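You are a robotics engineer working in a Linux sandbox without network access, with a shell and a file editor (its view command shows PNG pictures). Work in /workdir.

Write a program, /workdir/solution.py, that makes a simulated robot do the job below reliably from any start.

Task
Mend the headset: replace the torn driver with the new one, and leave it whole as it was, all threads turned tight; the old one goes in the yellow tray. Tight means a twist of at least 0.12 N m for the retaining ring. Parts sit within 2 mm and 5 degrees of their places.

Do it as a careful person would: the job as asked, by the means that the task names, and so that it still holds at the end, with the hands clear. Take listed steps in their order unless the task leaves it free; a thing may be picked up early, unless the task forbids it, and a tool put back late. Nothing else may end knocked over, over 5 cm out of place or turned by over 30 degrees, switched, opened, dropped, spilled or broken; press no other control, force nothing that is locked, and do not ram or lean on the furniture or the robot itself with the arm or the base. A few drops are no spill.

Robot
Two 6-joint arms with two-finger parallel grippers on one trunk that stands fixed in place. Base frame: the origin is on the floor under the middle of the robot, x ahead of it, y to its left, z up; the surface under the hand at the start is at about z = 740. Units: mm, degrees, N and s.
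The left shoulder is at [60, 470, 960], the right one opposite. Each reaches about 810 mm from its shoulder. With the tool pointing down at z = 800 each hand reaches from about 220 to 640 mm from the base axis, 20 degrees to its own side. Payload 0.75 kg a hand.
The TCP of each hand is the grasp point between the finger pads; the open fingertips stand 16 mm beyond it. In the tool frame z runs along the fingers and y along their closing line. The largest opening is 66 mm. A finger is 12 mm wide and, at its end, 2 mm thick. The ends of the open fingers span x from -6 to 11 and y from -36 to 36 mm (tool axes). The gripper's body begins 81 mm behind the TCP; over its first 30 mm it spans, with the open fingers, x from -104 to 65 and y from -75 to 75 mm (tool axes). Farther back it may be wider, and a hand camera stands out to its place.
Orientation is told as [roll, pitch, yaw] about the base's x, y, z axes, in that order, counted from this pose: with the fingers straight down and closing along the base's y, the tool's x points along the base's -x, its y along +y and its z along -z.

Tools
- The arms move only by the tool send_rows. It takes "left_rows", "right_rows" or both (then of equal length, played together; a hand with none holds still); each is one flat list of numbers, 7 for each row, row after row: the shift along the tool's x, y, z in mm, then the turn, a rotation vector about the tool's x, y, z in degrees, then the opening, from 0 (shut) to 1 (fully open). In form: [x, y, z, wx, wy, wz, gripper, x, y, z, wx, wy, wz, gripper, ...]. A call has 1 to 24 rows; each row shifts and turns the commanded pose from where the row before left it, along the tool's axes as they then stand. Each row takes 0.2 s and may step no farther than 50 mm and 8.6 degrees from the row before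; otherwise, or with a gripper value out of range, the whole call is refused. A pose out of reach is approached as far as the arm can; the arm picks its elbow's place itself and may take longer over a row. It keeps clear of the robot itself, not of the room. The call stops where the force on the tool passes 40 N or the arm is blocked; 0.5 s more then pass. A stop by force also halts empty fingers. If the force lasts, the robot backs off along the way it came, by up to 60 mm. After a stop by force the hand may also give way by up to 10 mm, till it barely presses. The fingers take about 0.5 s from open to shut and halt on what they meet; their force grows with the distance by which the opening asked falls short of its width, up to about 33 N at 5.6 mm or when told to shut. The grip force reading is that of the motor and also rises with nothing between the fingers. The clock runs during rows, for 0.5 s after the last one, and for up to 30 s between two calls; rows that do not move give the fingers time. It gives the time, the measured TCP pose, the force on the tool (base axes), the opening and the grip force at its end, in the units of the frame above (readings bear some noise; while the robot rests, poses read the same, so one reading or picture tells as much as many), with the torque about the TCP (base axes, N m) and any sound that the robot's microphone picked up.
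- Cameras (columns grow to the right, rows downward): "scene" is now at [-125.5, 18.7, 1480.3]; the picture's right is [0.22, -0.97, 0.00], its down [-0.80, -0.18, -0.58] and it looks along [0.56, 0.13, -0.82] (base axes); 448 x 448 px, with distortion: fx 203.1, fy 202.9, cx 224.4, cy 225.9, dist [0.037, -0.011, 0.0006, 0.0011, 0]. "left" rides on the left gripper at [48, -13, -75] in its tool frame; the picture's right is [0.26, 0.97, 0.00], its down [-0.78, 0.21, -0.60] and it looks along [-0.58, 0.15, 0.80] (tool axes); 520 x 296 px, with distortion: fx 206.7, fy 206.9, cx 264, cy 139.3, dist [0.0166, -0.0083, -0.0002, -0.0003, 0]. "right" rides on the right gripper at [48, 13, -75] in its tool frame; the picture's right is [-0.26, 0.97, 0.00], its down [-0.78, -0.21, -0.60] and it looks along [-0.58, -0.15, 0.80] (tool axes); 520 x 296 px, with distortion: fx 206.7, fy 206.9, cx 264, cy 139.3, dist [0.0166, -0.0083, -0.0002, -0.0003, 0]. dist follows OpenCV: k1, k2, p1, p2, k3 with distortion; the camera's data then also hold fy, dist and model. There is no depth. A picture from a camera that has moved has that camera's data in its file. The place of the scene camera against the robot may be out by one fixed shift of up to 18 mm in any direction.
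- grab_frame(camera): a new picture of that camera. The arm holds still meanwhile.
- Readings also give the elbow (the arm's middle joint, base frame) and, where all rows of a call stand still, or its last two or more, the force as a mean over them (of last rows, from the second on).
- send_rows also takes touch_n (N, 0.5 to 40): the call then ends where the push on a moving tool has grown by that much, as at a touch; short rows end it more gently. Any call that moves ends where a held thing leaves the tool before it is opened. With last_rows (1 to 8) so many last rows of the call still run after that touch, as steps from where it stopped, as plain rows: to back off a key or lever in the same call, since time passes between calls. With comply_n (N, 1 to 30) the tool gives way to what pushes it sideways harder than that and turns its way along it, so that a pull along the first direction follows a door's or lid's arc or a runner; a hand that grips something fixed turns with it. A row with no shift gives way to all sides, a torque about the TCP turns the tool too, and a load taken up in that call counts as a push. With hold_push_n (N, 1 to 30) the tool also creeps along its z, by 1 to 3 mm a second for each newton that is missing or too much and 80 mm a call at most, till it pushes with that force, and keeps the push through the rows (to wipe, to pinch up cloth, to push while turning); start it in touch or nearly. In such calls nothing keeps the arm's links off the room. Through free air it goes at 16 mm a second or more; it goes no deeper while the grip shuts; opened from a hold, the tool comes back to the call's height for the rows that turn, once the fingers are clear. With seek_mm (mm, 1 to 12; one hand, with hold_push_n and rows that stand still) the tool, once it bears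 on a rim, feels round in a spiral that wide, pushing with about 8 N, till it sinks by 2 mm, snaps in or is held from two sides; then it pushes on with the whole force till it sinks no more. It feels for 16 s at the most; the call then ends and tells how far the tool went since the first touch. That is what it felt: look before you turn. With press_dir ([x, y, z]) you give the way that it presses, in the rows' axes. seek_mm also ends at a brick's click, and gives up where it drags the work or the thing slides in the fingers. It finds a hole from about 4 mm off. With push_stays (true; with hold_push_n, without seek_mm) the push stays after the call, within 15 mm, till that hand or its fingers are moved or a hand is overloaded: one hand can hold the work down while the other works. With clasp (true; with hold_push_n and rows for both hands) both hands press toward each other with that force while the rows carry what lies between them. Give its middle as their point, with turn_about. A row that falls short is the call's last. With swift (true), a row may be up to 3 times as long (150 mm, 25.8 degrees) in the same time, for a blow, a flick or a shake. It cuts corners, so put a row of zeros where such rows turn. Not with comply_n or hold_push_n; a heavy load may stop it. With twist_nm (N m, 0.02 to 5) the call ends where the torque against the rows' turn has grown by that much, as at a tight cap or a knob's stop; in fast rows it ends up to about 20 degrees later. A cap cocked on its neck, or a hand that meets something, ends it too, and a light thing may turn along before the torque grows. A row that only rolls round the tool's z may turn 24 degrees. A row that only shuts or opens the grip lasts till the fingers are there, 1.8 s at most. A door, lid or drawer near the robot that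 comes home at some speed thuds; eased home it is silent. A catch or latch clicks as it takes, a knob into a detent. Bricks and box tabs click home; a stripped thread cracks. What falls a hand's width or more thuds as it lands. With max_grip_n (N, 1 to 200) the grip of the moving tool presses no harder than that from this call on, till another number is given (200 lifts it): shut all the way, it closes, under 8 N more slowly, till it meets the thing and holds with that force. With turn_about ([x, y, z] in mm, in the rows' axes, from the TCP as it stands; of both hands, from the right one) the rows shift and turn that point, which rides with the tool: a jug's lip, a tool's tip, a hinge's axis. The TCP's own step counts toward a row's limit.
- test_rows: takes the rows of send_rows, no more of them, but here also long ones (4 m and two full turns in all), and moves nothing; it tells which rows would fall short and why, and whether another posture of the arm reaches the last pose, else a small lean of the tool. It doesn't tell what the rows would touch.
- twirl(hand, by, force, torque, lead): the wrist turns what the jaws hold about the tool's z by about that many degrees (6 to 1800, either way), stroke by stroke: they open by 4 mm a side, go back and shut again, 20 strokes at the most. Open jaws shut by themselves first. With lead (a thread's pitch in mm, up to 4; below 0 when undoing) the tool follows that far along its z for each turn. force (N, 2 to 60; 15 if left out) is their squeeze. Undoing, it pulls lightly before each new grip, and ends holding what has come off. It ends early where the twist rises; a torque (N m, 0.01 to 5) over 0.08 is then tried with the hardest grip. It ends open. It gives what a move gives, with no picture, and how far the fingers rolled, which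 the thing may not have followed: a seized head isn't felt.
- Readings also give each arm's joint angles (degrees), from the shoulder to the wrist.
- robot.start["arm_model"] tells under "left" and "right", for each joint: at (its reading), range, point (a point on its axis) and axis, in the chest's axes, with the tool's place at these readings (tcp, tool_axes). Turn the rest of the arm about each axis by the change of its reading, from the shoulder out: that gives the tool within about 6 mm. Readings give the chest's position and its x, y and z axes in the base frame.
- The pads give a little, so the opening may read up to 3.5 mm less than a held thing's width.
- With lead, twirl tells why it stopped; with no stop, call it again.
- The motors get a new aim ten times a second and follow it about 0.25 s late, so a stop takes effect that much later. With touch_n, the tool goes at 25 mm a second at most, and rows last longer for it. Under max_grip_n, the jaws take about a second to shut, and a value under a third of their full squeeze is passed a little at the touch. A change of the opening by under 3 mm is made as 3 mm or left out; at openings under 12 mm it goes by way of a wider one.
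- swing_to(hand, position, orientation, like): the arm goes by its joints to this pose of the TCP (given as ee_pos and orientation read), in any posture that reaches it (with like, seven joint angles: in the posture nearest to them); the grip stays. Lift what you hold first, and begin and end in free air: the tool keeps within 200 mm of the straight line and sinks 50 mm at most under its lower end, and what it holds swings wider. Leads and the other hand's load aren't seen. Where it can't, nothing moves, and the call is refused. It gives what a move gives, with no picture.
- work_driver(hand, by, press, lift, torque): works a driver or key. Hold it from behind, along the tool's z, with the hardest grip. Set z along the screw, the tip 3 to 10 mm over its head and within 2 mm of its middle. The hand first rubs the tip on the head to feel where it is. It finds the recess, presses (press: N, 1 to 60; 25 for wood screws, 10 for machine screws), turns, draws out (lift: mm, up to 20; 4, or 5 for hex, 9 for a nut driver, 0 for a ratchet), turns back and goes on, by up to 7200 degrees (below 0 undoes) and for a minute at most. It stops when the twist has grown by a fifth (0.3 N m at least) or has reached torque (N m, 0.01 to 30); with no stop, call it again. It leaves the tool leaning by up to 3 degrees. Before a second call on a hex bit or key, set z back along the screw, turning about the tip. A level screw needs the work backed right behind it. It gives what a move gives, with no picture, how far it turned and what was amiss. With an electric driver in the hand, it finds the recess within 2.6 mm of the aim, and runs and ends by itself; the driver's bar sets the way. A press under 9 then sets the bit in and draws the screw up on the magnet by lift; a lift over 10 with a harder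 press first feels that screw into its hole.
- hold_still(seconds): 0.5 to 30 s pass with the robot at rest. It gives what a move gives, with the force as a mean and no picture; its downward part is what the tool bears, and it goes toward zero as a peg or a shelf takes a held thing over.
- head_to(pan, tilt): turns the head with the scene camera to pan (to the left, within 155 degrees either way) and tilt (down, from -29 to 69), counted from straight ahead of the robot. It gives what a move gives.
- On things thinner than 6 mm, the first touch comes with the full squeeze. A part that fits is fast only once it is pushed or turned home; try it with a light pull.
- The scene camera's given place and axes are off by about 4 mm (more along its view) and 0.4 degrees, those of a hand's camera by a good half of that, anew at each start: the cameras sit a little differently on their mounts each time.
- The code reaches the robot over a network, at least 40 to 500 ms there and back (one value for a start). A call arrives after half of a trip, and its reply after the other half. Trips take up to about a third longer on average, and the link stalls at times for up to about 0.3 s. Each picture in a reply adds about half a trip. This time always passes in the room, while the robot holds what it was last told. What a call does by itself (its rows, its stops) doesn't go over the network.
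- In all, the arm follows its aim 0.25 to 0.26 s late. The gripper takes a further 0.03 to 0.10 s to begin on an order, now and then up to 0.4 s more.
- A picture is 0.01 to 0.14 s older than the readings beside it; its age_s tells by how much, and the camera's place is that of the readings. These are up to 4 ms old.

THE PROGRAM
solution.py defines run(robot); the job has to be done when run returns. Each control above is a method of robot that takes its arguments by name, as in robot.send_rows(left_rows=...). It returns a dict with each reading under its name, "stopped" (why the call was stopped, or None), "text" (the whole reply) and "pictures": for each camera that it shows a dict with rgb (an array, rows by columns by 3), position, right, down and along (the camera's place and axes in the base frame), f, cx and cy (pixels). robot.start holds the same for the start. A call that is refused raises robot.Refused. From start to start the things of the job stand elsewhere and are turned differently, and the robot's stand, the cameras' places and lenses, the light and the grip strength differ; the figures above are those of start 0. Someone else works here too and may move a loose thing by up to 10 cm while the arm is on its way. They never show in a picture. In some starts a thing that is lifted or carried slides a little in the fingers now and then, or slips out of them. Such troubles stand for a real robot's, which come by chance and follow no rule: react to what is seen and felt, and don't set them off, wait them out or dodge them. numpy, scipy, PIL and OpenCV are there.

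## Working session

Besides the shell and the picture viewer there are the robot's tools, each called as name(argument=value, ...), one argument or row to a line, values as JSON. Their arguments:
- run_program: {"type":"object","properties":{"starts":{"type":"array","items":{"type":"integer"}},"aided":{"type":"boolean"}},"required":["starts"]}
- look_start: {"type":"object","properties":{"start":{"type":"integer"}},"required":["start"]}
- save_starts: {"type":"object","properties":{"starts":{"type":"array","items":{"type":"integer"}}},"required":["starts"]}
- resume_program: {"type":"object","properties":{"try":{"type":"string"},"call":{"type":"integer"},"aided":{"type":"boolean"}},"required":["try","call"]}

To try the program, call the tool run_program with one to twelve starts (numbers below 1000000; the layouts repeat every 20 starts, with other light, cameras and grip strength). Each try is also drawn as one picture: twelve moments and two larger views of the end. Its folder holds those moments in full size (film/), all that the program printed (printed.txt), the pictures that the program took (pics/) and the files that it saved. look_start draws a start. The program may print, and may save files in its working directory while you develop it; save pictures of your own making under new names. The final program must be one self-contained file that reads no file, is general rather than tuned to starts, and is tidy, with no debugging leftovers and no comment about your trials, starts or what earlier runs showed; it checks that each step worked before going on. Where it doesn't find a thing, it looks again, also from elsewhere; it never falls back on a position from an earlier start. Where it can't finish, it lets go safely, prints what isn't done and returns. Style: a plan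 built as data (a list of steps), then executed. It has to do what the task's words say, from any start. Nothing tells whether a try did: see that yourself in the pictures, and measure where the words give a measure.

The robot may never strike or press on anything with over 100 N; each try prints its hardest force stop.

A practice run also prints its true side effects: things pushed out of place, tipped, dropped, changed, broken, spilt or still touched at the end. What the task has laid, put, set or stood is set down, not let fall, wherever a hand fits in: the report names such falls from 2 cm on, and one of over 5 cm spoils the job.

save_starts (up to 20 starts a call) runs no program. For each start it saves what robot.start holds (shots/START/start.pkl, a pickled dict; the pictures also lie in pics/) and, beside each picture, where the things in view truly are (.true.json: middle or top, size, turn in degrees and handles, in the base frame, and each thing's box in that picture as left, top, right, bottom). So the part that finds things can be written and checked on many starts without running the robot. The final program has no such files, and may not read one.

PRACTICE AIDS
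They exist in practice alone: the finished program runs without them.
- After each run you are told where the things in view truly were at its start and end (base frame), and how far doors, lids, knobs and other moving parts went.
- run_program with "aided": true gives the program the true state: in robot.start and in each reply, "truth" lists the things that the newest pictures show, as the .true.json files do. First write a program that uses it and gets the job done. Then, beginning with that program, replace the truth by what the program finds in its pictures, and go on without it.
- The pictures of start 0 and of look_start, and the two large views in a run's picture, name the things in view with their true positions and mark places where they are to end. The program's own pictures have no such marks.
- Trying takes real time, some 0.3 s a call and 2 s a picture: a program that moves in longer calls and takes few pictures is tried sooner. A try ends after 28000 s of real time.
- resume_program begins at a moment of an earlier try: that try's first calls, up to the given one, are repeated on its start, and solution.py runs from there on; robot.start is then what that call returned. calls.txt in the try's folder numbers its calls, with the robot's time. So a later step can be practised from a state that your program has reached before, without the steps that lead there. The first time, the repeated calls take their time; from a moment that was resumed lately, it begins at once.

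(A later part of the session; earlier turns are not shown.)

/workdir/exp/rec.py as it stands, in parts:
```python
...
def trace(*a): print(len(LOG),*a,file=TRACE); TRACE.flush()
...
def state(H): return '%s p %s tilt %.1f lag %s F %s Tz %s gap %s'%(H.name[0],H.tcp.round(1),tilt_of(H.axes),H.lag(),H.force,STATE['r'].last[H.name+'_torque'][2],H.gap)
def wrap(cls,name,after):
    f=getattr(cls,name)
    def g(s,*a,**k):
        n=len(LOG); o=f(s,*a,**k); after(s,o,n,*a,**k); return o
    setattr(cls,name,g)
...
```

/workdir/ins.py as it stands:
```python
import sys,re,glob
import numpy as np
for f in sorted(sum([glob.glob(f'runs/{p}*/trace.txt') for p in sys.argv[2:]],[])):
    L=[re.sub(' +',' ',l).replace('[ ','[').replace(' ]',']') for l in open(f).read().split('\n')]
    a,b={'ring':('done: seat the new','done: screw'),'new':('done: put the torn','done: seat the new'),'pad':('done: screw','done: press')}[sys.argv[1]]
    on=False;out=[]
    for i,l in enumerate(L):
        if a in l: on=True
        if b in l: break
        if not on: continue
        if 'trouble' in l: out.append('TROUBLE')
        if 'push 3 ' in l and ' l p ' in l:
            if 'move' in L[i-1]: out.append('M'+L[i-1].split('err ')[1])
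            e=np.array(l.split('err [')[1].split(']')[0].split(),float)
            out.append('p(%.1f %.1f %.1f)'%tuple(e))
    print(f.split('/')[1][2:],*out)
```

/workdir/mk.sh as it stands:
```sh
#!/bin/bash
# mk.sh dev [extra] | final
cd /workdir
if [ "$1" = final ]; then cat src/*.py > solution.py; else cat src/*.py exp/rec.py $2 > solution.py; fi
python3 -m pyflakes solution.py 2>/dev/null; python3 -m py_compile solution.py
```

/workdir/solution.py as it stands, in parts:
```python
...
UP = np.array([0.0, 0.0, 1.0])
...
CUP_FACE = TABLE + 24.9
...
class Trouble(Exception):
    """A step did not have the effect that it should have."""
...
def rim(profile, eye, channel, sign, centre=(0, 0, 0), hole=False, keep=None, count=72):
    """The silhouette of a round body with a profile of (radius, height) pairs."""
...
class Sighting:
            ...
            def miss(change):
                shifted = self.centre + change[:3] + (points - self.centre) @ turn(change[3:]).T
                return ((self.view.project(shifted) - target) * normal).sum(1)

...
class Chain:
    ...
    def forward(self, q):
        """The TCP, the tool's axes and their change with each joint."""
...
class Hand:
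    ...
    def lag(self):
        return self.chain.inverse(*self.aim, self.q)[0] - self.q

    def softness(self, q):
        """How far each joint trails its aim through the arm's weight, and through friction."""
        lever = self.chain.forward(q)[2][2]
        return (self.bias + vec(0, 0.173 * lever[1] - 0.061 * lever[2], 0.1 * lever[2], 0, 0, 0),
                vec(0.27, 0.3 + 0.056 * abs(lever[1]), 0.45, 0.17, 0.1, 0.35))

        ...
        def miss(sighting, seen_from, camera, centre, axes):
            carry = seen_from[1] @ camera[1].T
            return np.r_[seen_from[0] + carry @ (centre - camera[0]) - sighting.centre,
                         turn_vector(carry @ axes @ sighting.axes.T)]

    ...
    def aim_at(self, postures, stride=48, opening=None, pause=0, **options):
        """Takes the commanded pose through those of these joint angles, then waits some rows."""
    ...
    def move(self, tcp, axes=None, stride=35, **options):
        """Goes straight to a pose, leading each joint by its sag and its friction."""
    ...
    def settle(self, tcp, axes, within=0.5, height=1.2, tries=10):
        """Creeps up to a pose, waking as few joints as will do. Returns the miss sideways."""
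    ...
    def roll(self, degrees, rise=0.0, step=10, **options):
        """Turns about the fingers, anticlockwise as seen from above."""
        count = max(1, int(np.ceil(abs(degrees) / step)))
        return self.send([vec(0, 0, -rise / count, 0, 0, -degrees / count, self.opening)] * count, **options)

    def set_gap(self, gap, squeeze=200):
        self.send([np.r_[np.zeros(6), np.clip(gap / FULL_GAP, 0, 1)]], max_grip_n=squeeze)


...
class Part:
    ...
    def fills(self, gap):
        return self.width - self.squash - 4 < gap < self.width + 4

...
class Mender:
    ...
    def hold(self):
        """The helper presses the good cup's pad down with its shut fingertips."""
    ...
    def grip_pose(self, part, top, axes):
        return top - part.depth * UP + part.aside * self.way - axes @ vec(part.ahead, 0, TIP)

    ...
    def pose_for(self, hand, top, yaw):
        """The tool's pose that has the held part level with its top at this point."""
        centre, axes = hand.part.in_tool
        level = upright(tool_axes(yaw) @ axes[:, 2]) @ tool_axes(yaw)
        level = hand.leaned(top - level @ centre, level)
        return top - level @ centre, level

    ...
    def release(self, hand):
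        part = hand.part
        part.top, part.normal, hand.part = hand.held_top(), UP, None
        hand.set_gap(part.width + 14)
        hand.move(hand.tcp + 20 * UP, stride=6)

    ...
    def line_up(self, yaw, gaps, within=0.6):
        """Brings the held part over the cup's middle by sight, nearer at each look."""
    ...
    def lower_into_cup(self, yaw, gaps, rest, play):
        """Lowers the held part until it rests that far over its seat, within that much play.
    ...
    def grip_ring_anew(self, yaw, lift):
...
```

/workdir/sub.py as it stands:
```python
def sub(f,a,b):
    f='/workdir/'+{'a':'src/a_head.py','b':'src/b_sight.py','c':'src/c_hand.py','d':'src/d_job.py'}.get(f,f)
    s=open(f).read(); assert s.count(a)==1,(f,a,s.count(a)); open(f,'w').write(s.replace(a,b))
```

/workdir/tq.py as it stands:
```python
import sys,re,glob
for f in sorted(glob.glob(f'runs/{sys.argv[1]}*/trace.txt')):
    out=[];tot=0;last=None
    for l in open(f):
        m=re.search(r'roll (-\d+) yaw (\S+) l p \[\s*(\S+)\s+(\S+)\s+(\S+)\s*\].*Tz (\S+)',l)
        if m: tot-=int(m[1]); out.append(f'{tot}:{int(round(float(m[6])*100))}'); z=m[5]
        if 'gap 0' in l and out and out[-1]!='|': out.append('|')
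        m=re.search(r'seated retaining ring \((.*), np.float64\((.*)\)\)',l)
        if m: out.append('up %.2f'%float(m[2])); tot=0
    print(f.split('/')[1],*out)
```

```bash
cd /workdir && cat > ed18.py <<'E'
from sub import sub
sub('c','''    def push(self, tcp, axes, newtons, stride=3):''','''    def dip(self, depth):
        """Lowers the hand by the shoulder alone, so that it does not waver on its way."""
        way = -depth / self.chain.forward(self.q)[2][2, 1]
        (sag, friction), lead = self.softness(self.q), self.lag()
        lead[1] = way + sag[1] + friction[1] * np.sign(way)
        self.aim_at([self.q + lead], 2, pause=2)

    def push(self, tcp, axes, newtons, stride=3):''')
sub('d','''        hand.move(tcp + 2 * UP, axes, 5)
        if hand.settle(tcp, axes, 0.8, 1, 8) > 3 or abs(hand.tcp[2] - tcp[2]) > 3:
            raise Trouble(f"the fingers do not get round the {part.name}")
        hand.set_gap(0, 200 if part.in_cup else part.squeeze)
        if not part.fills(hand.gap):
            raise Trouble(f"the fingers missed the {part.name}")
        centre''','''        hand.move(tcp + 2 * UP, axes, 5)
        self.close_on(hand, part, tcp, axes)
        centre''')
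sub('d','''    def grip(self, hand, part, yaw):''','''    def close_on(self, hand, part, tcp, axes):
        """Creeps up to the gripping pose and shuts the fingers; anew if the arm sinks meanwhile."""
        wide = hand.gap
        for _ in range(3):
            if hand.settle(tcp, axes, 0.8, 1, 8) > 3 or abs(hand.tcp[2] - tcp[2]) > 3:
                break
            hand.set_gap(0, 200 if part.in_cup else part.squeeze)
            if not part.fills(hand.gap):
                raise Trouble(f"the fingers missed the {part.name}")
            if hand.tcp[2] > tcp[2] - 2.5:
                return
            hand.set_gap(wide)
        raise Trouble(f"the fingers do not get round the {part.name}")

    def grip(self, hand, part, yaw):''')
sub('d','''        tcp = self.grip_pose(self.ring, top, axes)
        if worker.settle(tcp, axes, 0.9, 1.2, 8) > 3 or abs(worker.tcp[2] - tcp[2]) > 3:
            raise Trouble("the fingers do not get round the retaining ring")
        worker.set_gap(0)
        if not self.ring.fills(worker.gap):
            raise Trouble("the fingers missed the retaining ring")
        worker.part = self.ring
''','''        self.close_on(worker, self.ring, self.grip_pose(self.ring, top, axes), axes)
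        worker.part = self.ring
''')
sub('d','''    def lower_into_cup(self, yaw, gaps, rest, play):
        """Lowers the held part until it rests that far over its seat, within that much play.

        Where it lands on the rim, it is slid towards the middle under a light push.
        """
        worker, part = self.worker, self.worker.part
        for _ in range(4):
            top = self.line_up(yaw, gaps) + (part.seat - CUP_FACE + rest) * UP
            tcp, axes = self.pose_for(worker, top, yaw)
''','''    def lower_into_cup(self, yaw, gaps, rest, play, dip=0):
        """Lowers the held part until it rests that far over its seat, within that much play.

        A close fit is first dipped past the rim. What lands on the rim is lined up again.
        """
        worker, part = self.worker, self.worker.part
        for _ in range(6):
            top = self.line_up(yaw, gaps) + (part.seat - CUP_FACE + rest) * UP
            tcp, axes = self.pose_for(worker, top, yaw)
            if dip:
                worker.dip(dip)
''')
sub('d','''                if np.hypot(*miss[:2]) > 5:
                    break''','''                if miss[2] > 3 or np.hypot(*miss[:2]) > 5:
                    break''')
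sub('d','''        """Turns the held ring, in ever smaller steps, until the twist has grown to tight.

        The twist of the first steps is that of the wrist's own friction and does not count.
        """
        worker, twists, extra = self.worker, [], 0.0
        for stroke in range(8):
            if stroke:
                self.hold()
                self.grip_ring_anew(yaw, 0.5)
            left = self.STROKE
            while left > 1.5:
                step = min(left, np.clip(18 - 75 * extra, 2, 18))
                left -= step
                stopped = worker.roll(-step, -0.008 * step, twist_nm=0.8)["stopped"]
                twists.append(worker.twist)
                extra = worker.twist - np.clip(np.median(twists[:5]), 0.1, 0.3)
                if stopped or extra > self.TIGHT:
                    return self.release(worker)
''','''        """Turns the ring, in ever smaller steps, until the twist has grown to tight.

        The twist of the first steps is that of the wrist's own friction and does not count.
        """
        worker, twists, extra = self.worker, [], 0.0
        for stroke in range(8):
            self.hold()
            self.grip_ring_anew(yaw, 0.5 if stroke else 1.5)
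            if not stroke:
                worker.push(worker.tcp, worker.axes, 3)
            turned = 0
            while turned < self.STROKE - 1.5:
                step = min(self.STROKE - turned, np.clip(18 - 75 * extra, 2, 18))
                turned += step
                stopped = worker.roll(-step, -0.008 * step, twist_nm=0.8)["stopped"]
                twists.append(worker.twist)
                extra = worker.twist - np.clip(np.median(twists[:5]), 0.1, 0.2)
                if stopped or extra > self.TIGHT:
                    self.release(worker)
                    if stroke * self.STROKE + turned < self.LEAST_THREAD:
                        raise Trouble("the retaining ring binds before it is down")
                    return
''')
sub('d','''    STROKE = 100
''','''    STROKE = 100
    LEAST_THREAD = 160
''')
sub('d','self.lower_into_cup(0, (11, 7.5), 0, 2.5)','self.lower_into_cup(0, (12, 8.5), 0, 2.5, dip=4.5)')
sub('d','self.lower_into_cup(yaw, (15, 11.5), 2.5, 2.5)','self.lower_into_cup(yaw, (15, 12), 2.5, 2.5, dip=5)')
sub('d','if aside > 1.8 or up > 1.8:','if aside > 1.8 or up > 1.1:')
E
python3 ed18.py && cat >> exp/rec.py <<'E'
wrap(Hand,'dip',lambda H,o,n,d:trace('  dip',state(H)))
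E
./mk.sh dev && grep -n "dip" solution.py | head
```

```text
764:    def dip(self, depth):
1243:    def lower_into_cup(self, yaw, gaps, rest, play, dip=0):
1246:        A close fit is first dipped past the rim. What lands on the rim is lined up again.
1252:            if dip:
1253:                worker.dip(dip)
1380:        self.lower_into_cup(0, (12, 8.5), 0, 2.5, dip=4.5)
1395:        self.lower_into_cup(yaw, (15, 12), 2.5, 2.5, dip=5)
1553:wrap(Hand,'dip',lambda H,o,n,d:trace('  dip',state(H)))
```

run_program(
  starts=[26,41,49,47,21,22,23,24,25,29,34,40],
  aided=true,
)

```text
start 26: the program ran to its end; ended at 626 s after 362 calls; force stops 0; side effects: none; picture: runs/018_start26/film.png
truly, at the start (base frame, mm): studio headset middle [456.0, 142.0, 753.0], turned -99.0 degrees; new driver middle [474.0, 327.0, 754.0], turned -148.0 degrees; good driver middle [380.0, 92.0, 767.0], turned -99.0 degrees; retaining ring middle [399.0, 214.0, 771.0], turned -99.0 degrees; ear pad middle [399.0, 214.0, 777.0], turned -99.0 degrees; retaining ring middle [380.0, 92.0, 771.0], turned -99.0 degrees; ear pad middle [380.0, 92.0, 777.0], turned -99.0 degrees; torn driver middle [399.0, 214.0, 767.0], turned -99.0 degrees; scrap top [489.0, -134.0, 744.0], turned -81.0 degrees; yellow tray middle [489.0, -134.0, 754.0], turned -81.0 degrees; blue spares tray middle [501.0, 366.0, 745.0], turned -81.0 degrees
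truly, at the end (base frame, mm): studio headset middle [454.0, 142.0, 753.0], turned -98.0 degrees; new driver middle [397.0, 213.0, 767.0], turned 133.0 degrees; good driver middle [379.0, 91.0, 767.0], turned -98.0 degrees; retaining ring middle [397.0, 213.0, 771.0], turned 107.0 degrees; ear pad middle [397.0, 213.0, 777.0], turned -96.0 degrees; retaining ring middle [379.0, 91.0, 771.0], turned -98.0 degrees; ear pad middle [379.0, 91.0, 777.0], turned -98.0 degrees; torn driver middle [487.0, -135.0, 752.0], turned -86.0 degrees; scrap top [488.0, -135.0, 744.0], turned -81.0 degrees; orange plug middle [351.0, -521.0, 746.0], turned 0.0 degrees; orange plug middle [391.0, -521.0, 746.0], turned 0.0 degrees; blue spares tray middle [501.0, 366.0, 745.0], turned -81.0 degrees; red plug middle [425.0, -521.0, 746.0], turned 0.0 degrees; red plug middle [465.0, -521.0, 746.0], turned 0.0 degrees; yellow plug middle [499.0, -521.0, 746.0], turned 0.0 degrees; yellow tray middle [488.0, -135.0, 754.0], turned -81.0 degrees
1 done: find the headset and the trays
15 done: calibrate the working arm
27 done: calibrate the helping arm
61 done: pull off the ear pad
115 done: unscrew the retaining ring
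150 done: take out the torn driver
191 done: put the torn driver in the yellow tray
242 done: seat the new driver
308 done: screw the retaining ring tight
358 done: press the ear pad on
362 done: take the hands away
362 the headset is mended

start 41: the program ran to its end; ended at 756 s after 537 calls; force stops 0; side effects: none; picture: runs/018_start41/film.png
truly, at the start (base frame, mm): studio headset middle [506.0, -45.0, 753.0], turned -98.0 degrees; new driver middle [469.0, 218.0, 754.0], turned -112.0 degrees; good driver middle [431.0, -98.0, 767.0], turned -98.0 degrees; retaining ring middle [448.0, 25.0, 771.0], turned -98.0 degrees; ear pad middle [448.0, 25.0, 777.0], turned -98.0 degrees; retaining ring middle [431.0, -98.0, 771.0], turned -98.0 degrees; ear pad middle [431.0, -98.0, 777.0], turned -98.0 degrees; torn driver middle [448.0, 25.0, 767.0], turned -98.0 degrees; scrap top [523.0, -299.0, 744.0], turned -110.0 degrees; blue spares tray middle [469.0, 218.0, 745.0], turned -112.0 degrees; yellow tray middle [523.0, -299.0, 754.0], turned -110.0 degrees
truly, at the end (base frame, mm): studio headset middle [495.0, -26.0, 753.0], turned -89.0 degrees; new driver middle [428.0, 35.0, 767.0], turned 169.0 degrees; good driver middle [429.0, -89.0, 767.0], turned -87.0 degrees; retaining ring middle [428.0, 35.0, 771.0], turned 66.0 degrees; ear pad middle [428.0, 35.0, 777.0], turned -91.0 degrees; retaining ring middle [429.0, -89.0, 771.0], turned -89.0 degrees; ear pad middle [429.0, -89.0, 777.0], turned -89.0 degrees; torn driver middle [519.0, -297.0, 752.0], turned -100.0 degrees; scrap top [523.0, -299.0, 744.0], turned -110.0 degrees; blue spares tray middle [468.0, 218.0, 745.0], turned -112.0 degrees; yellow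 tray middle [523.0, -299.0, 754.0], turned -110.0 degrees; orange plug middle [351.0, -671.0, 746.0], turned 0.0 degrees; orange plug middle [391.0, -671.0, 746.0], turned 0.0 degrees; red plug middle [425.0, -671.0, 746.0], turned 0.0 degrees; red plug middle [465.0, -671.0, 746.0], turned 0.0 degrees; yellow plug middle [499.0, -671.0, 746.0], turned 0.0 degrees
4 done: find the headset and the trays
18 done: calibrate the working arm
31 done: calibrate the helping arm
70 done: pull off the ear pad
116 trouble (unscrew the retaining ring): the fingers do not get round the retaining ring
153 trouble (unscrew the retaining ring): the retaining ring slipped out of the fingers
215 done: unscrew the retaining ring
228 trouble (take out the torn driver): the cup is not where it was
263 done: take out the torn driver
309 done: put the torn driver in the yellow tray
364 done: seat the new driver
376 trouble (screw the retaining ring tight): the retaining ring is not where it was
466 done: screw the retaining ring tight
533 done: press the ear pad on
537 done: take the hands away
537 the headset is mended

start 49: the program ran to its end; ended at 472 s after 370 calls; force stops 0; side effects: none; picture: runs/018_start49/film.png
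truly, at the start (base frame, mm): studio headset middle [383.0, 47.0, 753.0], turned -94.0 degrees; new driver middle [326.0, 229.0, 754.0], turned -174.0 degrees; good driver middle [313.0, -11.0, 767.0], turned -94.0 degrees; retaining ring middle [320.0, 113.0, 771.0], turned -94.0 degrees; ear pad middle [320.0, 113.0, 777.0], turned -94.0 degrees; retaining ring middle [313.0, -11.0, 771.0], turned -94.0 degrees; ear pad middle [313.0, -11.0, 777.0], turned -94.0 degrees; torn driver middle [320.0, 113.0, 767.0], turned -94.0 degrees; scrap top [335.0, -222.0, 744.0], turned -92.0 degrees; blue spares tray middle [294.0, 260.0, 745.0], turned -96.0 degrees; yellow tray middle [335.0, -222.0, 754.0], turned -92.0 degrees; headset leaflet middle [660.0, -20.0, 873.0], turned -84.0 degrees
truly, at the end (base frame, mm): studio headset middle [383.0, 48.0, 753.0], turned -94.0 degrees; new driver middle [320.0, 114.0, 767.0], turned 103.0 degrees; good driver middle [312.0, -10.0, 767.0], turned -93.0 degrees; retaining ring middle [320.0, 114.0, 771.0], turned 124.0 degrees; ear pad middle [320.0, 114.0, 777.0], turned -93.0 degrees; retaining ring middle [312.0, -10.0, 771.0], turned -94.0 degrees; ear pad middle [312.0, -10.0, 777.0], turned -94.0 degrees; torn driver middle [333.0, -224.0, 752.0], turned -94.0 degrees; scrap top [335.0, -222.0, 744.0], turned -92.0 degrees; blue spares tray middle [294.0, 260.0, 745.0], turned -96.0 degrees; yellow tray middle [335.0, -222.0, 754.0], turned -92.0 degrees; red plug middle [275.0, -621.0, 746.0], turned 0.0 degrees; orange plug middle [241.0, -621.0, 746.0], turned 0.0 degrees; red plug middle [315.0, -621.0, 746.0], turned 0.0 degrees; yellow plug middle [349.0, -621.0, 746.0], turned 0.0 degrees; orange plug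 middle [201.0, -621.0, 746.0], turned 0.0 degrees
1 done: find the headset and the trays
14 done: calibrate the working arm
28 done: calibrate the helping arm
63 done: pull off the ear pad
113 done: unscrew the retaining ring
143 done: take out the torn driver
184 done: put the torn driver in the yellow tray
246 done: seat the new driver
320 done: screw the retaining ring tight
366 done: press the ear pad on
370 done: take the hands away
370 the headset is mended

start 47: the program ran to its end; ended at 732 s after 521 calls; force stops 0; side effects: none; picture: runs/018_start47/film.png
truly, at the start (base frame, mm): studio headset middle [505.0, 54.0, 753.0], turned -103.0 degrees; new driver middle [471.0, 306.0, 754.0], turned 7.0 degrees; good driver middle [426.0, 9.0, 767.0], turned -103.0 degrees; retaining ring middle [454.0, 130.0, 771.0], turned -103.0 degrees; ear pad middle [454.0, 130.0, 777.0], turned -103.0 degrees; retaining ring middle [426.0, 9.0, 771.0], turned -103.0 degrees; ear pad middle [426.0, 9.0, 777.0], turned -103.0 degrees; torn driver middle [454.0, 130.0, 767.0], turned -103.0 degrees; scrap top [502.0, -183.0, 744.0], turned -67.0 degrees; blue spares tray middle [446.0, 296.0, 745.0], turned -96.0 degrees; yellow tray middle [502.0, -183.0, 754.0], turned -67.0 degrees
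truly, at the end (base frame, mm): studio headset middle [506.0, 53.0, 753.0], turned -103.0 degrees; new driver middle [455.0, 128.0, 767.0], turned -75.0 degrees; good driver middle [427.0, 8.0, 767.0], turned -103.0 degrees; retaining ring middle [455.0, 128.0, 771.0], turned 114.0 degrees; ear pad middle [455.0, 128.0, 777.0], turned -104.0 degrees; retaining ring middle [427.0, 8.0, 771.0], turned -103.0 degrees; ear pad middle [427.0, 8.0, 777.0], turned -103.0 degrees; torn driver middle [307.0, 79.0, 748.0], turned -31.0 degrees; scrap top [502.0, -183.0, 744.0], turned -67.0 degrees; blue spares tray middle [445.0, 295.0, 745.0], turned -96.0 degrees; orange plug middle [351.0, -571.0, 746.0], turned 0.0 degrees; orange plug middle [391.0, -571.0, 746.0], turned 0.0 degrees; red plug middle [425.0, -571.0, 746.0], turned 0.0 degrees; yellow tray middle [502.0, -183.0, 754.0], turned -67.0 degrees; red plug middle [465.0, -571.0, 746.0], turned 0.0 degrees; yellow plug middle [499.0, -571.0, 746.0], turned 0.0 degrees
1 done: find the headset and the trays
15 done: calibrate the working arm
28 done: calibrate the helping arm
69 done: pull off the ear pad
117 done: unscrew the retaining ring
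149 done: take out the torn driver
181 trouble (put the torn driver in the yellow tray): the yellow tray is not where it was
225 trouble (put the torn driver in the yellow tray): the yellow tray is not where it was
274 trouble (put the torn driver in the yellow tray): the yellow tray is not where it was
314 trouble (put the torn driver in the yellow tray): the fingers do not get round the torn driver
336 trouble (put the torn driver in the yellow tray): the fingers do not get round the torn driver
391 done: seat the new driver
459 done: screw the retaining ring tight
517 done: press the ear pad on
521 done: take the hands away
521 not done: put the torn driver in the yellow tray

start 21: the program ran to its end; ended at 782 s after 620 calls; force stops 0; side effects: none; picture: runs/018_start21/film.png
truly, at the start (base frame, mm): studio headset middle [506.0, -46.0, 753.0], turned -98.0 degrees; new driver middle [469.0, 218.0, 754.0], turned -112.0 degrees; good driver middle [431.0, -98.0, 767.0], turned -98.0 degrees; retaining ring middle [448.0, 25.0, 771.0], turned -98.0 degrees; ear pad middle [448.0, 25.0, 777.0], turned -98.0 degrees; retaining ring middle [431.0, -98.0, 771.0], turned -98.0 degrees; ear pad middle [431.0, -98.0, 777.0], turned -98.0 degrees; torn driver middle [448.0, 25.0, 767.0], turned -98.0 degrees; scrap top [523.0, -299.0, 744.0], turned -110.0 degrees; blue spares tray middle [469.0, 218.0, 745.0], turned -112.0 degrees; yellow tray middle [523.0, -299.0, 754.0], turned -110.0 degrees
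truly, at the end (base frame, mm): studio headset middle [496.0, -30.0, 753.0], turned -93.0 degrees; new driver middle [432.0, 35.0, 767.0], turned 161.0 degrees; good driver middle [426.0, -89.0, 767.0], turned -92.0 degrees; retaining ring middle [432.0, 35.0, 771.0], turned -44.0 degrees; ear pad middle [432.0, 35.0, 777.0], turned -101.0 degrees; retaining ring middle [426.0, -89.0, 771.0], turned -93.0 degrees; ear pad middle [426.0, -89.0, 777.0], turned -93.0 degrees; torn driver middle [518.0, -297.0, 752.0], turned -81.0 degrees; scrap top [523.0, -299.0, 744.0], turned -110.0 degrees; blue spares tray middle [467.0, 219.0, 745.0], turned -112.0 degrees; yellow tray middle [523.0, -299.0, 754.0], turned -110.0 degrees; orange plug middle [351.0, -671.0, 746.0], turned 0.0 degrees; orange plug middle [391.0, -671.0, 746.0], turned 0.0 degrees; red plug middle [425.0, -671.0, 746.0], turned 0.0 degrees; red plug middle [465.0, -671.0, 746.0], turned 0.0 degrees; yellow plug middle [499.0, -671.0, 746.0], turned 0.0 degrees
1 done: find the headset and the trays
16 done: calibrate the working arm
29 done: calibrate the helping arm
63 done: pull off the ear pad
111 trouble (unscrew the retaining ring): the retaining ring slipped out of the fingers
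185 done: unscrew the retaining ring
198 trouble (take out the torn driver): the cup is not where it was
233 done: take out the torn driver
274 done: put the torn driver in the yellow tray
329 done: seat the new driver
430 trouble (screw the retaining ring tight): the fingers do not get round the retaining ring
560 done: screw the retaining ring tight
616 done: press the ear pad on
620 done: take the hands away
620 the headset is mended

start 22: the program ran to its end; ended at 603 s after 369 calls; force stops 0; side effects: none; picture: runs/018_start22/film.png
truly, at the start (base frame, mm): studio headset middle [395.0, 36.0, 753.0], turned -90.0 degrees; new driver middle [352.0, 286.0, 754.0], turned 146.0 degrees; good driver middle [328.0, -26.0, 767.0], turned -90.0 degrees; retaining ring middle [328.0, 98.0, 771.0], turned -90.0 degrees; ear pad middle [328.0, 98.0, 777.0], turned -90.0 degrees; retaining ring middle [328.0, -26.0, 771.0], turned -90.0 degrees; ear pad middle [328.0, -26.0, 777.0], turned -90.0 degrees; torn driver middle [328.0, 98.0, 767.0], turned -90.0 degrees; scrap top [351.0, -171.0, 744.0], turned -80.0 degrees; yellow tray middle [351.0, -171.0, 754.0], turned -80.0 degrees; blue spares tray middle [326.0, 324.0, 745.0], turned -78.0 degrees; headset leaflet middle [674.0, 117.0, 873.0], turned -100.0 degrees
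truly, at the end (base frame, mm): studio headset middle [396.0, 37.0, 753.0], turned -90.0 degrees; new driver middle [328.0, 99.0, 767.0], turned 67.0 degrees; good driver middle [329.0, -26.0, 767.0], turned -90.0 degrees; retaining ring middle [328.0, 98.0, 771.0], turned 115.0 degrees; ear pad middle [328.0, 98.0, 777.0], turned -92.0 degrees; retaining ring middle [329.0, -26.0, 771.0], turned -90.0 degrees; ear pad middle [329.0, -26.0, 777.0], turned -90.0 degrees; torn driver middle [350.0, -172.0, 752.0], turned -80.0 degrees; scrap top [351.0, -171.0, 744.0], turned -80.0 degrees; blue spares tray middle [326.0, 324.0, 745.0], turned -78.0 degrees; yellow tray middle [351.0, -171.0, 754.0], turned -80.0 degrees; red plug middle [275.0, -571.0, 746.0], turned 0.0 degrees; orange plug middle [241.0, -571.0, 746.0], turned 0.0 degrees; red plug middle [315.0, -571.0, 746.0], turned 0.0 degrees; orange plug middle [201.0, -571.0, 746.0], turned 0.0 degrees; yellow plug middle [349.0, -571.0, 746.0], turned 0.0 degrees
1 done: find the headset and the trays
14 done: calibrate the working arm
27 done: calibrate the helping arm
62 done: pull off the ear pad
117 done: unscrew the retaining ring
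145 done: take out the torn driver
184 done: put the torn driver in the yellow tray
239 done: seat the new driver
313 done: screw the retaining ring tight
365 done: press the ear pad on
369 done: take the hands away
369 the headset is mended

start 23: the program ran to its end; ended at 552 s after 374 calls; force stops 0; side effects: none; picture: runs/018_start23/film.png
truly, at the start (base frame, mm): studio headset middle [413.0, 36.0, 753.0], turned -94.0 degrees; new driver middle [424.0, 266.0, 754.0], turned -78.0 degrees; good driver middle [342.0, -21.0, 767.0], turned -94.0 degrees; retaining ring middle [350.0, 102.0, 771.0], turned -94.0 degrees; ear pad middle [350.0, 102.0, 777.0], turned -94.0 degrees; retaining ring middle [342.0, -21.0, 771.0], turned -94.0 degrees; ear pad middle [342.0, -21.0, 777.0], turned -94.0 degrees; torn driver middle [350.0, 102.0, 767.0], turned -94.0 degrees; scrap top [392.0, -200.0, 744.0], turned -97.0 degrees; blue spares tray middle [424.0, 266.0, 745.0], turned -78.0 degrees; yellow tray middle [392.0, -200.0, 754.0], turned -97.0 degrees; headset leaflet middle [734.0, 50.0, 873.0], turned -77.0 degrees
truly, at the end (base frame, mm): studio headset middle [413.0, 36.0, 753.0], turned -95.0 degrees; new driver middle [351.0, 103.0, 767.0], turned -172.0 degrees; good driver middle [341.0, -20.0, 767.0], turned -95.0 degrees; retaining ring middle [352.0, 103.0, 771.0], turned 106.0 degrees; ear pad middle [352.0, 103.0, 777.0], turned -89.0 degrees; retaining ring middle [341.0, -20.0, 771.0], turned -95.0 degrees; ear pad middle [341.0, -20.0, 777.0], turned -95.0 degrees; torn driver middle [390.0, -202.0, 752.0], turned -98.0 degrees; scrap top [392.0, -200.0, 744.0], turned -97.0 degrees; blue spares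 tray middle [421.0, 266.0, 745.0], turned -78.0 degrees; yellow tray middle [392.0, -200.0, 754.0], turned -97.0 degrees; orange plug middle [301.0, -621.0, 746.0], turned 0.0 degrees; orange plug middle [341.0, -621.0, 746.0], turned 0.0 degrees; red plug middle [375.0, -621.0, 746.0], turned 0.0 degrees; red plug middle [415.0, -621.0, 746.0], turned 0.0 degrees; yellow plug middle [449.0, -621.0, 746.0], turned 0.0 degrees
1 done: find the headset and the trays
15 done: calibrate the working arm
27 done: calibrate the helping arm
68 done: pull off the ear pad
115 done: unscrew the retaining ring
146 done: take out the torn driver
190 done: put the torn driver in the yellow tray
246 done: seat the new driver
321 done: screw the retaining ring tight
370 done: press the ear pad on
374 done: take the hands away
374 the headset is mended

start 24: the program ran to its end; ended at 445 s after 354 calls; force stops 0; side effects: none; picture: runs/018_start24/film.png
truly, at the start (base frame, mm): studio headset middle [414.0, -24.0, 753.0], turned -96.0 degrees; new driver middle [430.0, 236.0, 754.0], turned 58.0 degrees; good driver middle [341.0, -79.0, 767.0], turned -96.0 degrees; retaining ring middle [353.0, 44.0, 771.0], turned -96.0 degrees; ear pad middle [353.0, 44.0, 777.0], turned -96.0 degrees; retaining ring middle [341.0, -79.0, 771.0], turned -96.0 degrees; ear pad middle [341.0, -79.0, 777.0], turned -96.0 degrees; torn driver middle [353.0, 44.0, 767.0], turned -96.0 degrees; scrap top [476.0, -252.0, 744.0], turned -115.0 degrees; yellow tray middle [476.0, -252.0, 754.0], turned -115.0 degrees; blue spares tray middle [465.0, 226.0, 745.0], turned -119.0 degrees; headset leaflet middle [705.0, -60.0, 873.0], turned -84.0 degrees
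truly, at the end (base frame, mm): studio headset middle [413.0, -25.0, 753.0], turned -95.0 degrees; new driver middle [352.0, 43.0, 767.0], turned -21.0 degrees; good driver middle [341.0, -80.0, 767.0], turned -95.0 degrees; retaining ring middle [352.0, 43.0, 771.0], turned 109.0 degrees; ear pad middle [352.0, 43.0, 777.0], turned -95.0 degrees; retaining ring middle [341.0, -80.0, 771.0], turned -95.0 degrees; ear pad middle [341.0, -80.0, 777.0], turned -95.0 degrees; torn driver middle [474.0, -252.0, 752.0], turned -122.0 degrees; scrap top [476.0, -252.0, 744.0], turned -115.0 degrees; blue spares tray middle [463.0, 227.0, 745.0], turned -119.0 degrees; yellow tray middle [476.0, -252.0, 754.0], turned -115.0 degrees; orange plug middle [301.0, -671.0, 746.0], turned 0.0 degrees; orange plug middle [341.0, -671.0, 746.0], turned 0.0 degrees; red plug middle [375.0, -671.0, 746.0], turned 0.0 degrees; red plug middle [415.0, -671.0, 746.0], turned 0.0 degrees; yellow plug middle [449.0, -671.0, 746.0], turned 0.0 degrees
1 done: find the headset and the trays
14 done: calibrate the working arm
26 done: calibrate the helping arm
60 done: pull off the ear pad
108 done: unscrew the retaining ring
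135 done: take out the torn driver
175 done: put the torn driver in the yellow tray
227 done: seat the new driver
300 done: screw the retaining ring tight
350 done: press the ear pad on
354 done: take the hands away
354 the headset is mended

start 25: the program ran to its end; ended at 482 s after 368 calls; force stops 0; side effects: none; picture: runs/018_start25/film.png
truly, at the start (base frame, mm): studio headset middle [409.0, 80.0, 753.0], turned -79.0 degrees; new driver middle [447.0, 275.0, 754.0], turned -62.0 degrees; good driver middle [355.0, 7.0, 767.0], turned -79.0 degrees; retaining ring middle [332.0, 129.0, 771.0], turned -79.0 degrees; ear pad middle [332.0, 129.0, 777.0], turned -79.0 degrees; retaining ring middle [355.0, 7.0, 771.0], turned -79.0 degrees; ear pad middle [355.0, 7.0, 777.0], turned -79.0 degrees; torn driver middle [332.0, 129.0, 767.0], turned -79.0 degrees; scrap top [441.0, -148.0, 744.0], turned -91.0 degrees; yellow tray middle [441.0, -148.0, 754.0], turned -91.0 degrees; blue spares tray middle [465.0, 301.0, 745.0], turned -110.0 degrees; headset leaflet middle [708.0, 86.0, 873.0], turned -73.0 degrees
truly, at the end (base frame, mm): studio headset middle [409.0, 81.0, 753.0], turned -79.0 degrees; new driver middle [332.0, 129.0, 767.0], turned -143.0 degrees; good driver middle [355.0, 7.0, 767.0], turned -79.0 degrees; retaining ring middle [332.0, 129.0, 771.0], turned 137.0 degrees; ear pad middle [332.0, 129.0, 777.0], turned -81.0 degrees; retaining ring middle [355.0, 7.0, 771.0], turned -79.0 degrees; ear pad middle [355.0, 7.0, 777.0], turned -79.0 degrees; torn driver middle [438.0, -148.0, 752.0], turned -79.0 degrees; scrap top [441.0, -148.0, 744.0], turned -91.0 degrees; blue spares tray middle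 [465.0, 301.0, 745.0], turned -110.0 degrees; orange plug middle [301.0, -571.0, 746.0], turned 0.0 degrees; orange plug middle [341.0, -571.0, 746.0], turned 0.0 degrees; red plug middle [375.0, -571.0, 746.0], turned 0.0 degrees; yellow tray middle [441.0, -148.0, 754.0], turned -91.0 degrees; red plug middle [415.0, -571.0, 746.0], turned 0.0 degrees; yellow plug middle [449.0, -571.0, 746.0], turned 0.0 degrees
1 done: find the headset and the trays
15 done: calibrate the working arm
28 done: calibrate the helping arm
65 done: pull off the ear pad
113 done: unscrew the retaining ring
142 done: take out the torn driver
175 done: put the torn driver in the yellow tray
234 done: seat the new driver
301 done: screw the retaining ring tight
364 done: press the ear pad on
368 done: take the hands away
368 the headset is mended

start 29: the program ran to its end; ended at 494 s after 349 calls; force stops 0; side effects: none; picture: runs/018_start29/film.png
truly, at the start (base frame, mm): studio headset middle [383.0, 47.0, 753.0], turned -94.0 degrees; new driver middle [326.0, 229.0, 754.0], turned -174.0 degrees; good driver middle [313.0, -10.0, 767.0], turned -94.0 degrees; retaining ring middle [320.0, 113.0, 771.0], turned -94.0 degrees; ear pad middle [320.0, 113.0, 777.0], turned -94.0 degrees; retaining ring middle [313.0, -10.0, 771.0], turned -94.0 degrees; ear pad middle [313.0, -10.0, 777.0], turned -94.0 degrees; torn driver middle [320.0, 113.0, 767.0], turned -94.0 degrees; scrap top [335.0, -222.0, 744.0], turned -92.0 degrees; yellow tray middle [335.0, -222.0, 754.0], turned -92.0 degrees; blue spares tray middle [294.0, 260.0, 745.0], turned -96.0 degrees; headset leaflet middle [660.0, -20.0, 873.0], turned -84.0 degrees
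truly, at the end (base frame, mm): studio headset middle [381.0, 47.0, 753.0], turned -93.0 degrees; new driver middle [318.0, 113.0, 767.0], turned 103.0 degrees; good driver middle [311.0, -11.0, 767.0], turned -93.0 degrees; retaining ring middle [318.0, 113.0, 771.0], turned 110.0 degrees; ear pad middle [318.0, 113.0, 777.0], turned -96.0 degrees; retaining ring middle [311.0, -11.0, 771.0], turned -93.0 degrees; ear pad middle [311.0, -11.0, 777.0], turned -93.0 degrees; torn driver middle [332.0, -223.0, 752.0], turned -94.0 degrees; scrap top [334.0, -223.0, 744.0], turned -92.0 degrees; blue spares tray middle [294.0, 260.0, 745.0], turned -96.0 degrees; yellow tray middle [334.0, -223.0, 754.0], turned -92.0 degrees; red plug middle [275.0, -621.0, 746.0], turned 0.0 degrees; orange plug middle [241.0, -621.0, 746.0], turned 0.0 degrees; red plug middle [315.0, -621.0, 746.0], turned 0.0 degrees; yellow plug middle [349.0, -621.0, 746.0], turned 0.0 degrees; orange plug middle [201.0, -621.0, 746.0], turned 0.0 degrees
1 done: find the headset and the trays
15 done: calibrate the working arm
28 done: calibrate the helping arm
61 done: pull off the ear pad
104 done: unscrew the retaining ring
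133 done: take out the torn driver
177 done: put the torn driver in the yellow tray
227 done: seat the new driver
297 done: screw the retaining ring tight
345 done: press the ear pad on
349 done: take the hands away
349 the headset is mended

start 34: the program ran to its end; ended at 521 s after 366 calls; force stops 0; side effects: none; picture: runs/018_start34/film.png
truly, at the start (base frame, mm): studio headset middle [416.0, 179.0, 753.0], turned -105.0 degrees; new driver middle [444.0, 393.0, 754.0], turned -82.0 degrees; good driver middle [336.0, 136.0, 767.0], turned -105.0 degrees; retaining ring middle [367.0, 256.0, 771.0], turned -105.0 degrees; ear pad middle [367.0, 256.0, 777.0], turned -105.0 degrees; retaining ring middle [336.0, 136.0, 771.0], turned -105.0 degrees; ear pad middle [336.0, 136.0, 777.0], turned -105.0 degrees; torn driver middle [367.0, 256.0, 767.0], turned -105.0 degrees; scrap top [475.0, -86.0, 744.0], turned -125.0 degrees; yellow tray middle [475.0, -86.0, 754.0], turned -125.0 degrees; blue spares tray middle [459.0, 427.0, 745.0], turned -115.0 degrees; headset leaflet middle [723.0, 154.0, 873.0], turned -87.0 degrees
truly, at the end (base frame, mm): studio headset middle [414.0, 179.0, 753.0], turned -104.0 degrees; new driver middle [364.0, 256.0, 767.0], turned -168.0 degrees; good driver middle [335.0, 135.0, 767.0], turned -104.0 degrees; retaining ring middle [364.0, 255.0, 771.0], turned 114.0 degrees; ear pad middle [364.0, 255.0, 777.0], turned -106.0 degrees; retaining ring middle [335.0, 135.0, 771.0], turned -104.0 degrees; ear pad middle [335.0, 135.0, 777.0], turned -104.0 degrees; torn driver middle [474.0, -87.0, 752.0], turned -137.0 degrees; scrap top [476.0, -85.0, 744.0], turned -125.0 degrees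; orange plug middle [301.0, -471.0, 746.0], turned 0.0 degrees; orange plug middle [341.0, -471.0, 746.0], turned 0.0 degrees; red plug middle [375.0, -471.0, 746.0], turned 0.0 degrees; red plug middle [415.0, -471.0, 746.0], turned 0.0 degrees; yellow plug middle [449.0, -471.0, 746.0], turned 0.0 degrees; blue spares tray middle [459.0, 427.0, 745.0], turned -115.0 degrees; yellow plug middle [489.0, -471.0, 746.0], turned 0.0 degrees
1 done: find the headset and the trays
14 done: calibrate the working arm
27 done: calibrate the helping arm
62 done: pull off the ear pad
109 done: unscrew the retaining ring
145 done: take out the torn driver
179 done: put the torn driver in the yellow tray
240 done: seat the new driver
305 done: screw the retaining ring tight
362 done: press the ear pad on
366 done: take the hands away
366 the headset is mended

start 40: the program ran to its end; ended at 662 s after 386 calls; force stops 0; side effects: none; picture: runs/018_start40/film.png
truly, at the start (base frame, mm): studio headset middle [453.0, 65.0, 753.0], turned -104.0 degrees; new driver middle [514.0, 335.0, 754.0], turned 156.0 degrees; good driver middle [373.0, 21.0, 767.0], turned -104.0 degrees; retaining ring middle [403.0, 142.0, 771.0], turned -104.0 degrees; ear pad middle [403.0, 142.0, 777.0], turned -104.0 degrees; retaining ring middle [373.0, 21.0, 771.0], turned -104.0 degrees; ear pad middle [373.0, 21.0, 777.0], turned -104.0 degrees; torn driver middle [403.0, 142.0, 767.0], turned -104.0 degrees; scrap top [449.0, -178.0, 744.0], turned -80.0 degrees; blue spares tray middle [501.0, 303.0, 745.0], turned -71.0 degrees; yellow tray middle [449.0, -178.0, 754.0], turned -80.0 degrees
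truly, at the end (base frame, mm): studio headset middle [453.0, 70.0, 753.0], turned -103.0 degrees; new driver middle [401.0, 145.0, 767.0], turned 81.0 degrees; good driver middle [374.0, 24.0, 767.0], turned -102.0 degrees; retaining ring middle [401.0, 145.0, 771.0], turned 112.0 degrees; ear pad middle [401.0, 145.0, 777.0], turned -105.0 degrees; retaining ring middle [374.0, 24.0, 771.0], turned -103.0 degrees; ear pad middle [374.0, 24.0, 777.0], turned -103.0 degrees; torn driver middle [447.0, -181.0, 752.0], turned -92.0 degrees; scrap top [449.0, -178.0, 744.0], turned -80.0 degrees; blue spares tray middle [501.0, 303.0, 745.0], turned -71.0 degrees; yellow tray middle [449.0, -178.0, 754.0], turned -80.0 degrees; orange plug middle [351.0, -571.0, 746.0], turned 0.0 degrees; orange plug middle [391.0, -571.0, 746.0], turned 0.0 degrees; red plug middle [465.0, -571.0, 746.0], turned 0.0 degrees; yellow plug middle [539.0, -571.0, 746.0], turned 0.0 degrees; blue plug middle [573.0, -571.0, 746.0], turned 0.0 degrees
1 done: find the headset and the trays
15 done: calibrate the working arm
29 done: calibrate the helping arm
62 done: pull off the ear pad
114 done: unscrew the retaining ring
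149 done: take out the torn driver
187 done: put the torn driver in the yellow tray
241 done: seat the new driver
252 trouble (screw the retaining ring tight): the retaining ring is not where it was
337 done: screw the retaining ring tight
382 done: press the ear pad on
386 done: take the hands away
386 the headset is mended
```

```bash
cd /workdir; python3 tq.py 018 | cut -c1-420; python3 ins.py ring 018 | cut -c1-200; python3 ins.py new 018 | cut -c1-200
```

```text
018_start21 18:8 36:7 54:13 70:16 85:7 100:13 | 118:9 136:11 154:8 172:9 190:10 200:9 | 218:14 233:16 247:17 260:19 272:17 286:16 299:29 | 303:30 306:33 308:29 312:30 315:62 up 0.76 |
018_start22 18:10 36:16 51:15 69:14 87:12 100:12 | 118:15 136:16 153:16 170:18 186:28 194:35 197:37 199:50 up -0.05 |
018_start23 18:6 36:6 54:8 72:9 90:10 100:8 | 118:20 129:16 143:18 156:16 172:18 186:35 188:33 190:36 192:41 194:38 196:39 198:41 200:71 up 0.39 |
018_start24 18:13 36:13 54:11 72:8 90:7 100:14 | 115:17 128:17 141:17 154:11 172:17 185:28 190:36 192:39 194:38 196:36 198:96 up 0.63 |
018_start25 18:11 36:4 54:2 72:14 87:9 100:3 | 118:12 134:3 152:2 170:20 180:38 182:36 184:43 186:43 188:55 up 0.07 |
018_start26 18:3 36:10 52:7 70:8 88:6 100:10 | 118:12 133:8 151:10 169:21 179:29 183:28 188:71 up 0.15 |
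018_start29 18:8 36:7 54:10 72:11 90:8 100:8 | 118:16 131:13 147:16 160:11 177:30 180:22 189:38 191:31 194:32 196:70 up 0.69 |
018_start34 18:0 36:7 54:11 71:8 89:9 100:3 | 118:22 126:10 143:10 161:17 173:22 181:43 183:42 185:51 up 0.24 |
018_start40 18:6 36:11 53:11 71:9 89:10 100:14 | 114:11 130:10 147:10 164:30 166:24 174:29 177:38 179:39 181:37 183:59 up 0.02 |
018_start41 18:12 36:13 54:9 72:10 90:10 100:10 | 118:6 136:9 154:11 171:29 175:30 178:32 180:34 182:32 184:59 up 0.16 |
018_start47 18:11 36:10 54:10 72:4 90:10 100:8 | 118:7 136:8 154:14 169:23 177:29 181:34 183:45 185:54 up 0.49 |
018_start49 18:10 36:8 54:11 71:9 89:14 100:14 | 115:13 131:15 144:8 162:23 170:22 179:32 181:35 183:92 up 0.23 |
8_start21 M[-1.2 1.1 -2.6] p(-1.2 1.1 -0.7) p(-0.1 -0.0 -0.1) TROUBLE M[-0.6 0.2 0.2] p(-0.3 0.4 -1.0) p(-0.1 0.1 -0.3)
8_start22 M[-0.3 0.9 -1.8] p(-0.2 0.8 -0.3) p(-0.1 -0.1 -0.2)
8_start23 M[-1.1 -0.3 1.2] p(-0.2 -0.0 -0.5) p(-0.5 0.4 -0.8)
8_start24 M[0.4 1. 5.8] p(0.1 0.1 -0.6) p(0.1 0.5 -0.2)
8_start25 M[-0.5 0.8 -0.7] p(0.0 0.8 -0.9) p(0.0 0.0 -0.1)
8_start26 M[1.1 -0.1 0.3] p(0.0 -0.3 -0.9) p(-0.0 -0.1 -0.2)
8_start29 M[0.4 -0.7 -0.3] p(0.1 -1.1 -0.4) p(-0.3 0.1 -0.2)
8_start34 M[1.5 -1.5 4.8] p(-0.1 0.0 0.2) p(-0.0 -0.0 -0.1)
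8_start40 TROUBLE M[0. -0.8 5.6] p(1.0 -2.3 4.3) M[-0.8 0.4 -0.5] p(-2.0 0.7 -1.4) p(-0.0 -0.0 -0.1)
8_start41 TROUBLE M[-0.9 -0.2 -2.8] p(-0.8 -0.2 -0.8) p(-0.1 0.1 -0.1)
8_start47 M[-0.4 -0.5 -0.4] p(-0.1 0.3 -1.0) p(0.1 0.0 -0.1)
8_start49 M[0.4 -0.7 1.1] p(0.2 -0.7 -0.8) p(0.0 -0.0 -0.1)
8_start21 M[-0.8 0.2 -1.2] p(-0.7 0.0 0.7)
8_start22 M[-0.1 -0.1 0.3] p(0.2 0.3 0.5)
8_start23 M[0. 0.2 -0.8] p(0.2 -0.1 0.4)
8_start24 M[0. 0.4 0.3] p(-0.1 -0.3 0.2)
8_start25 M[-0.5 0.5 -0.5] p(-0.3 0.3 0.1)
8_start26 M[-0. -0.5 -0.5] p(0.4 -0.3 0.4)
8_start29 M[-0.5 -0. 0.2] p(-0.3 -0.1 1.0)
8_start34 M[-0.2 0.4 -1.5] p(0.3 0.1 0.1)
8_start40 M[0.2 0. 1.1] p(0.1 0.3 -0.4)
8_start41 M[-0.6 0.1 -0.9] p(-0.2 0.1 0.0)
8_start47
8_start49 M[0.3 -0.4 1.] p(0.6 -0.2 0.6)
```

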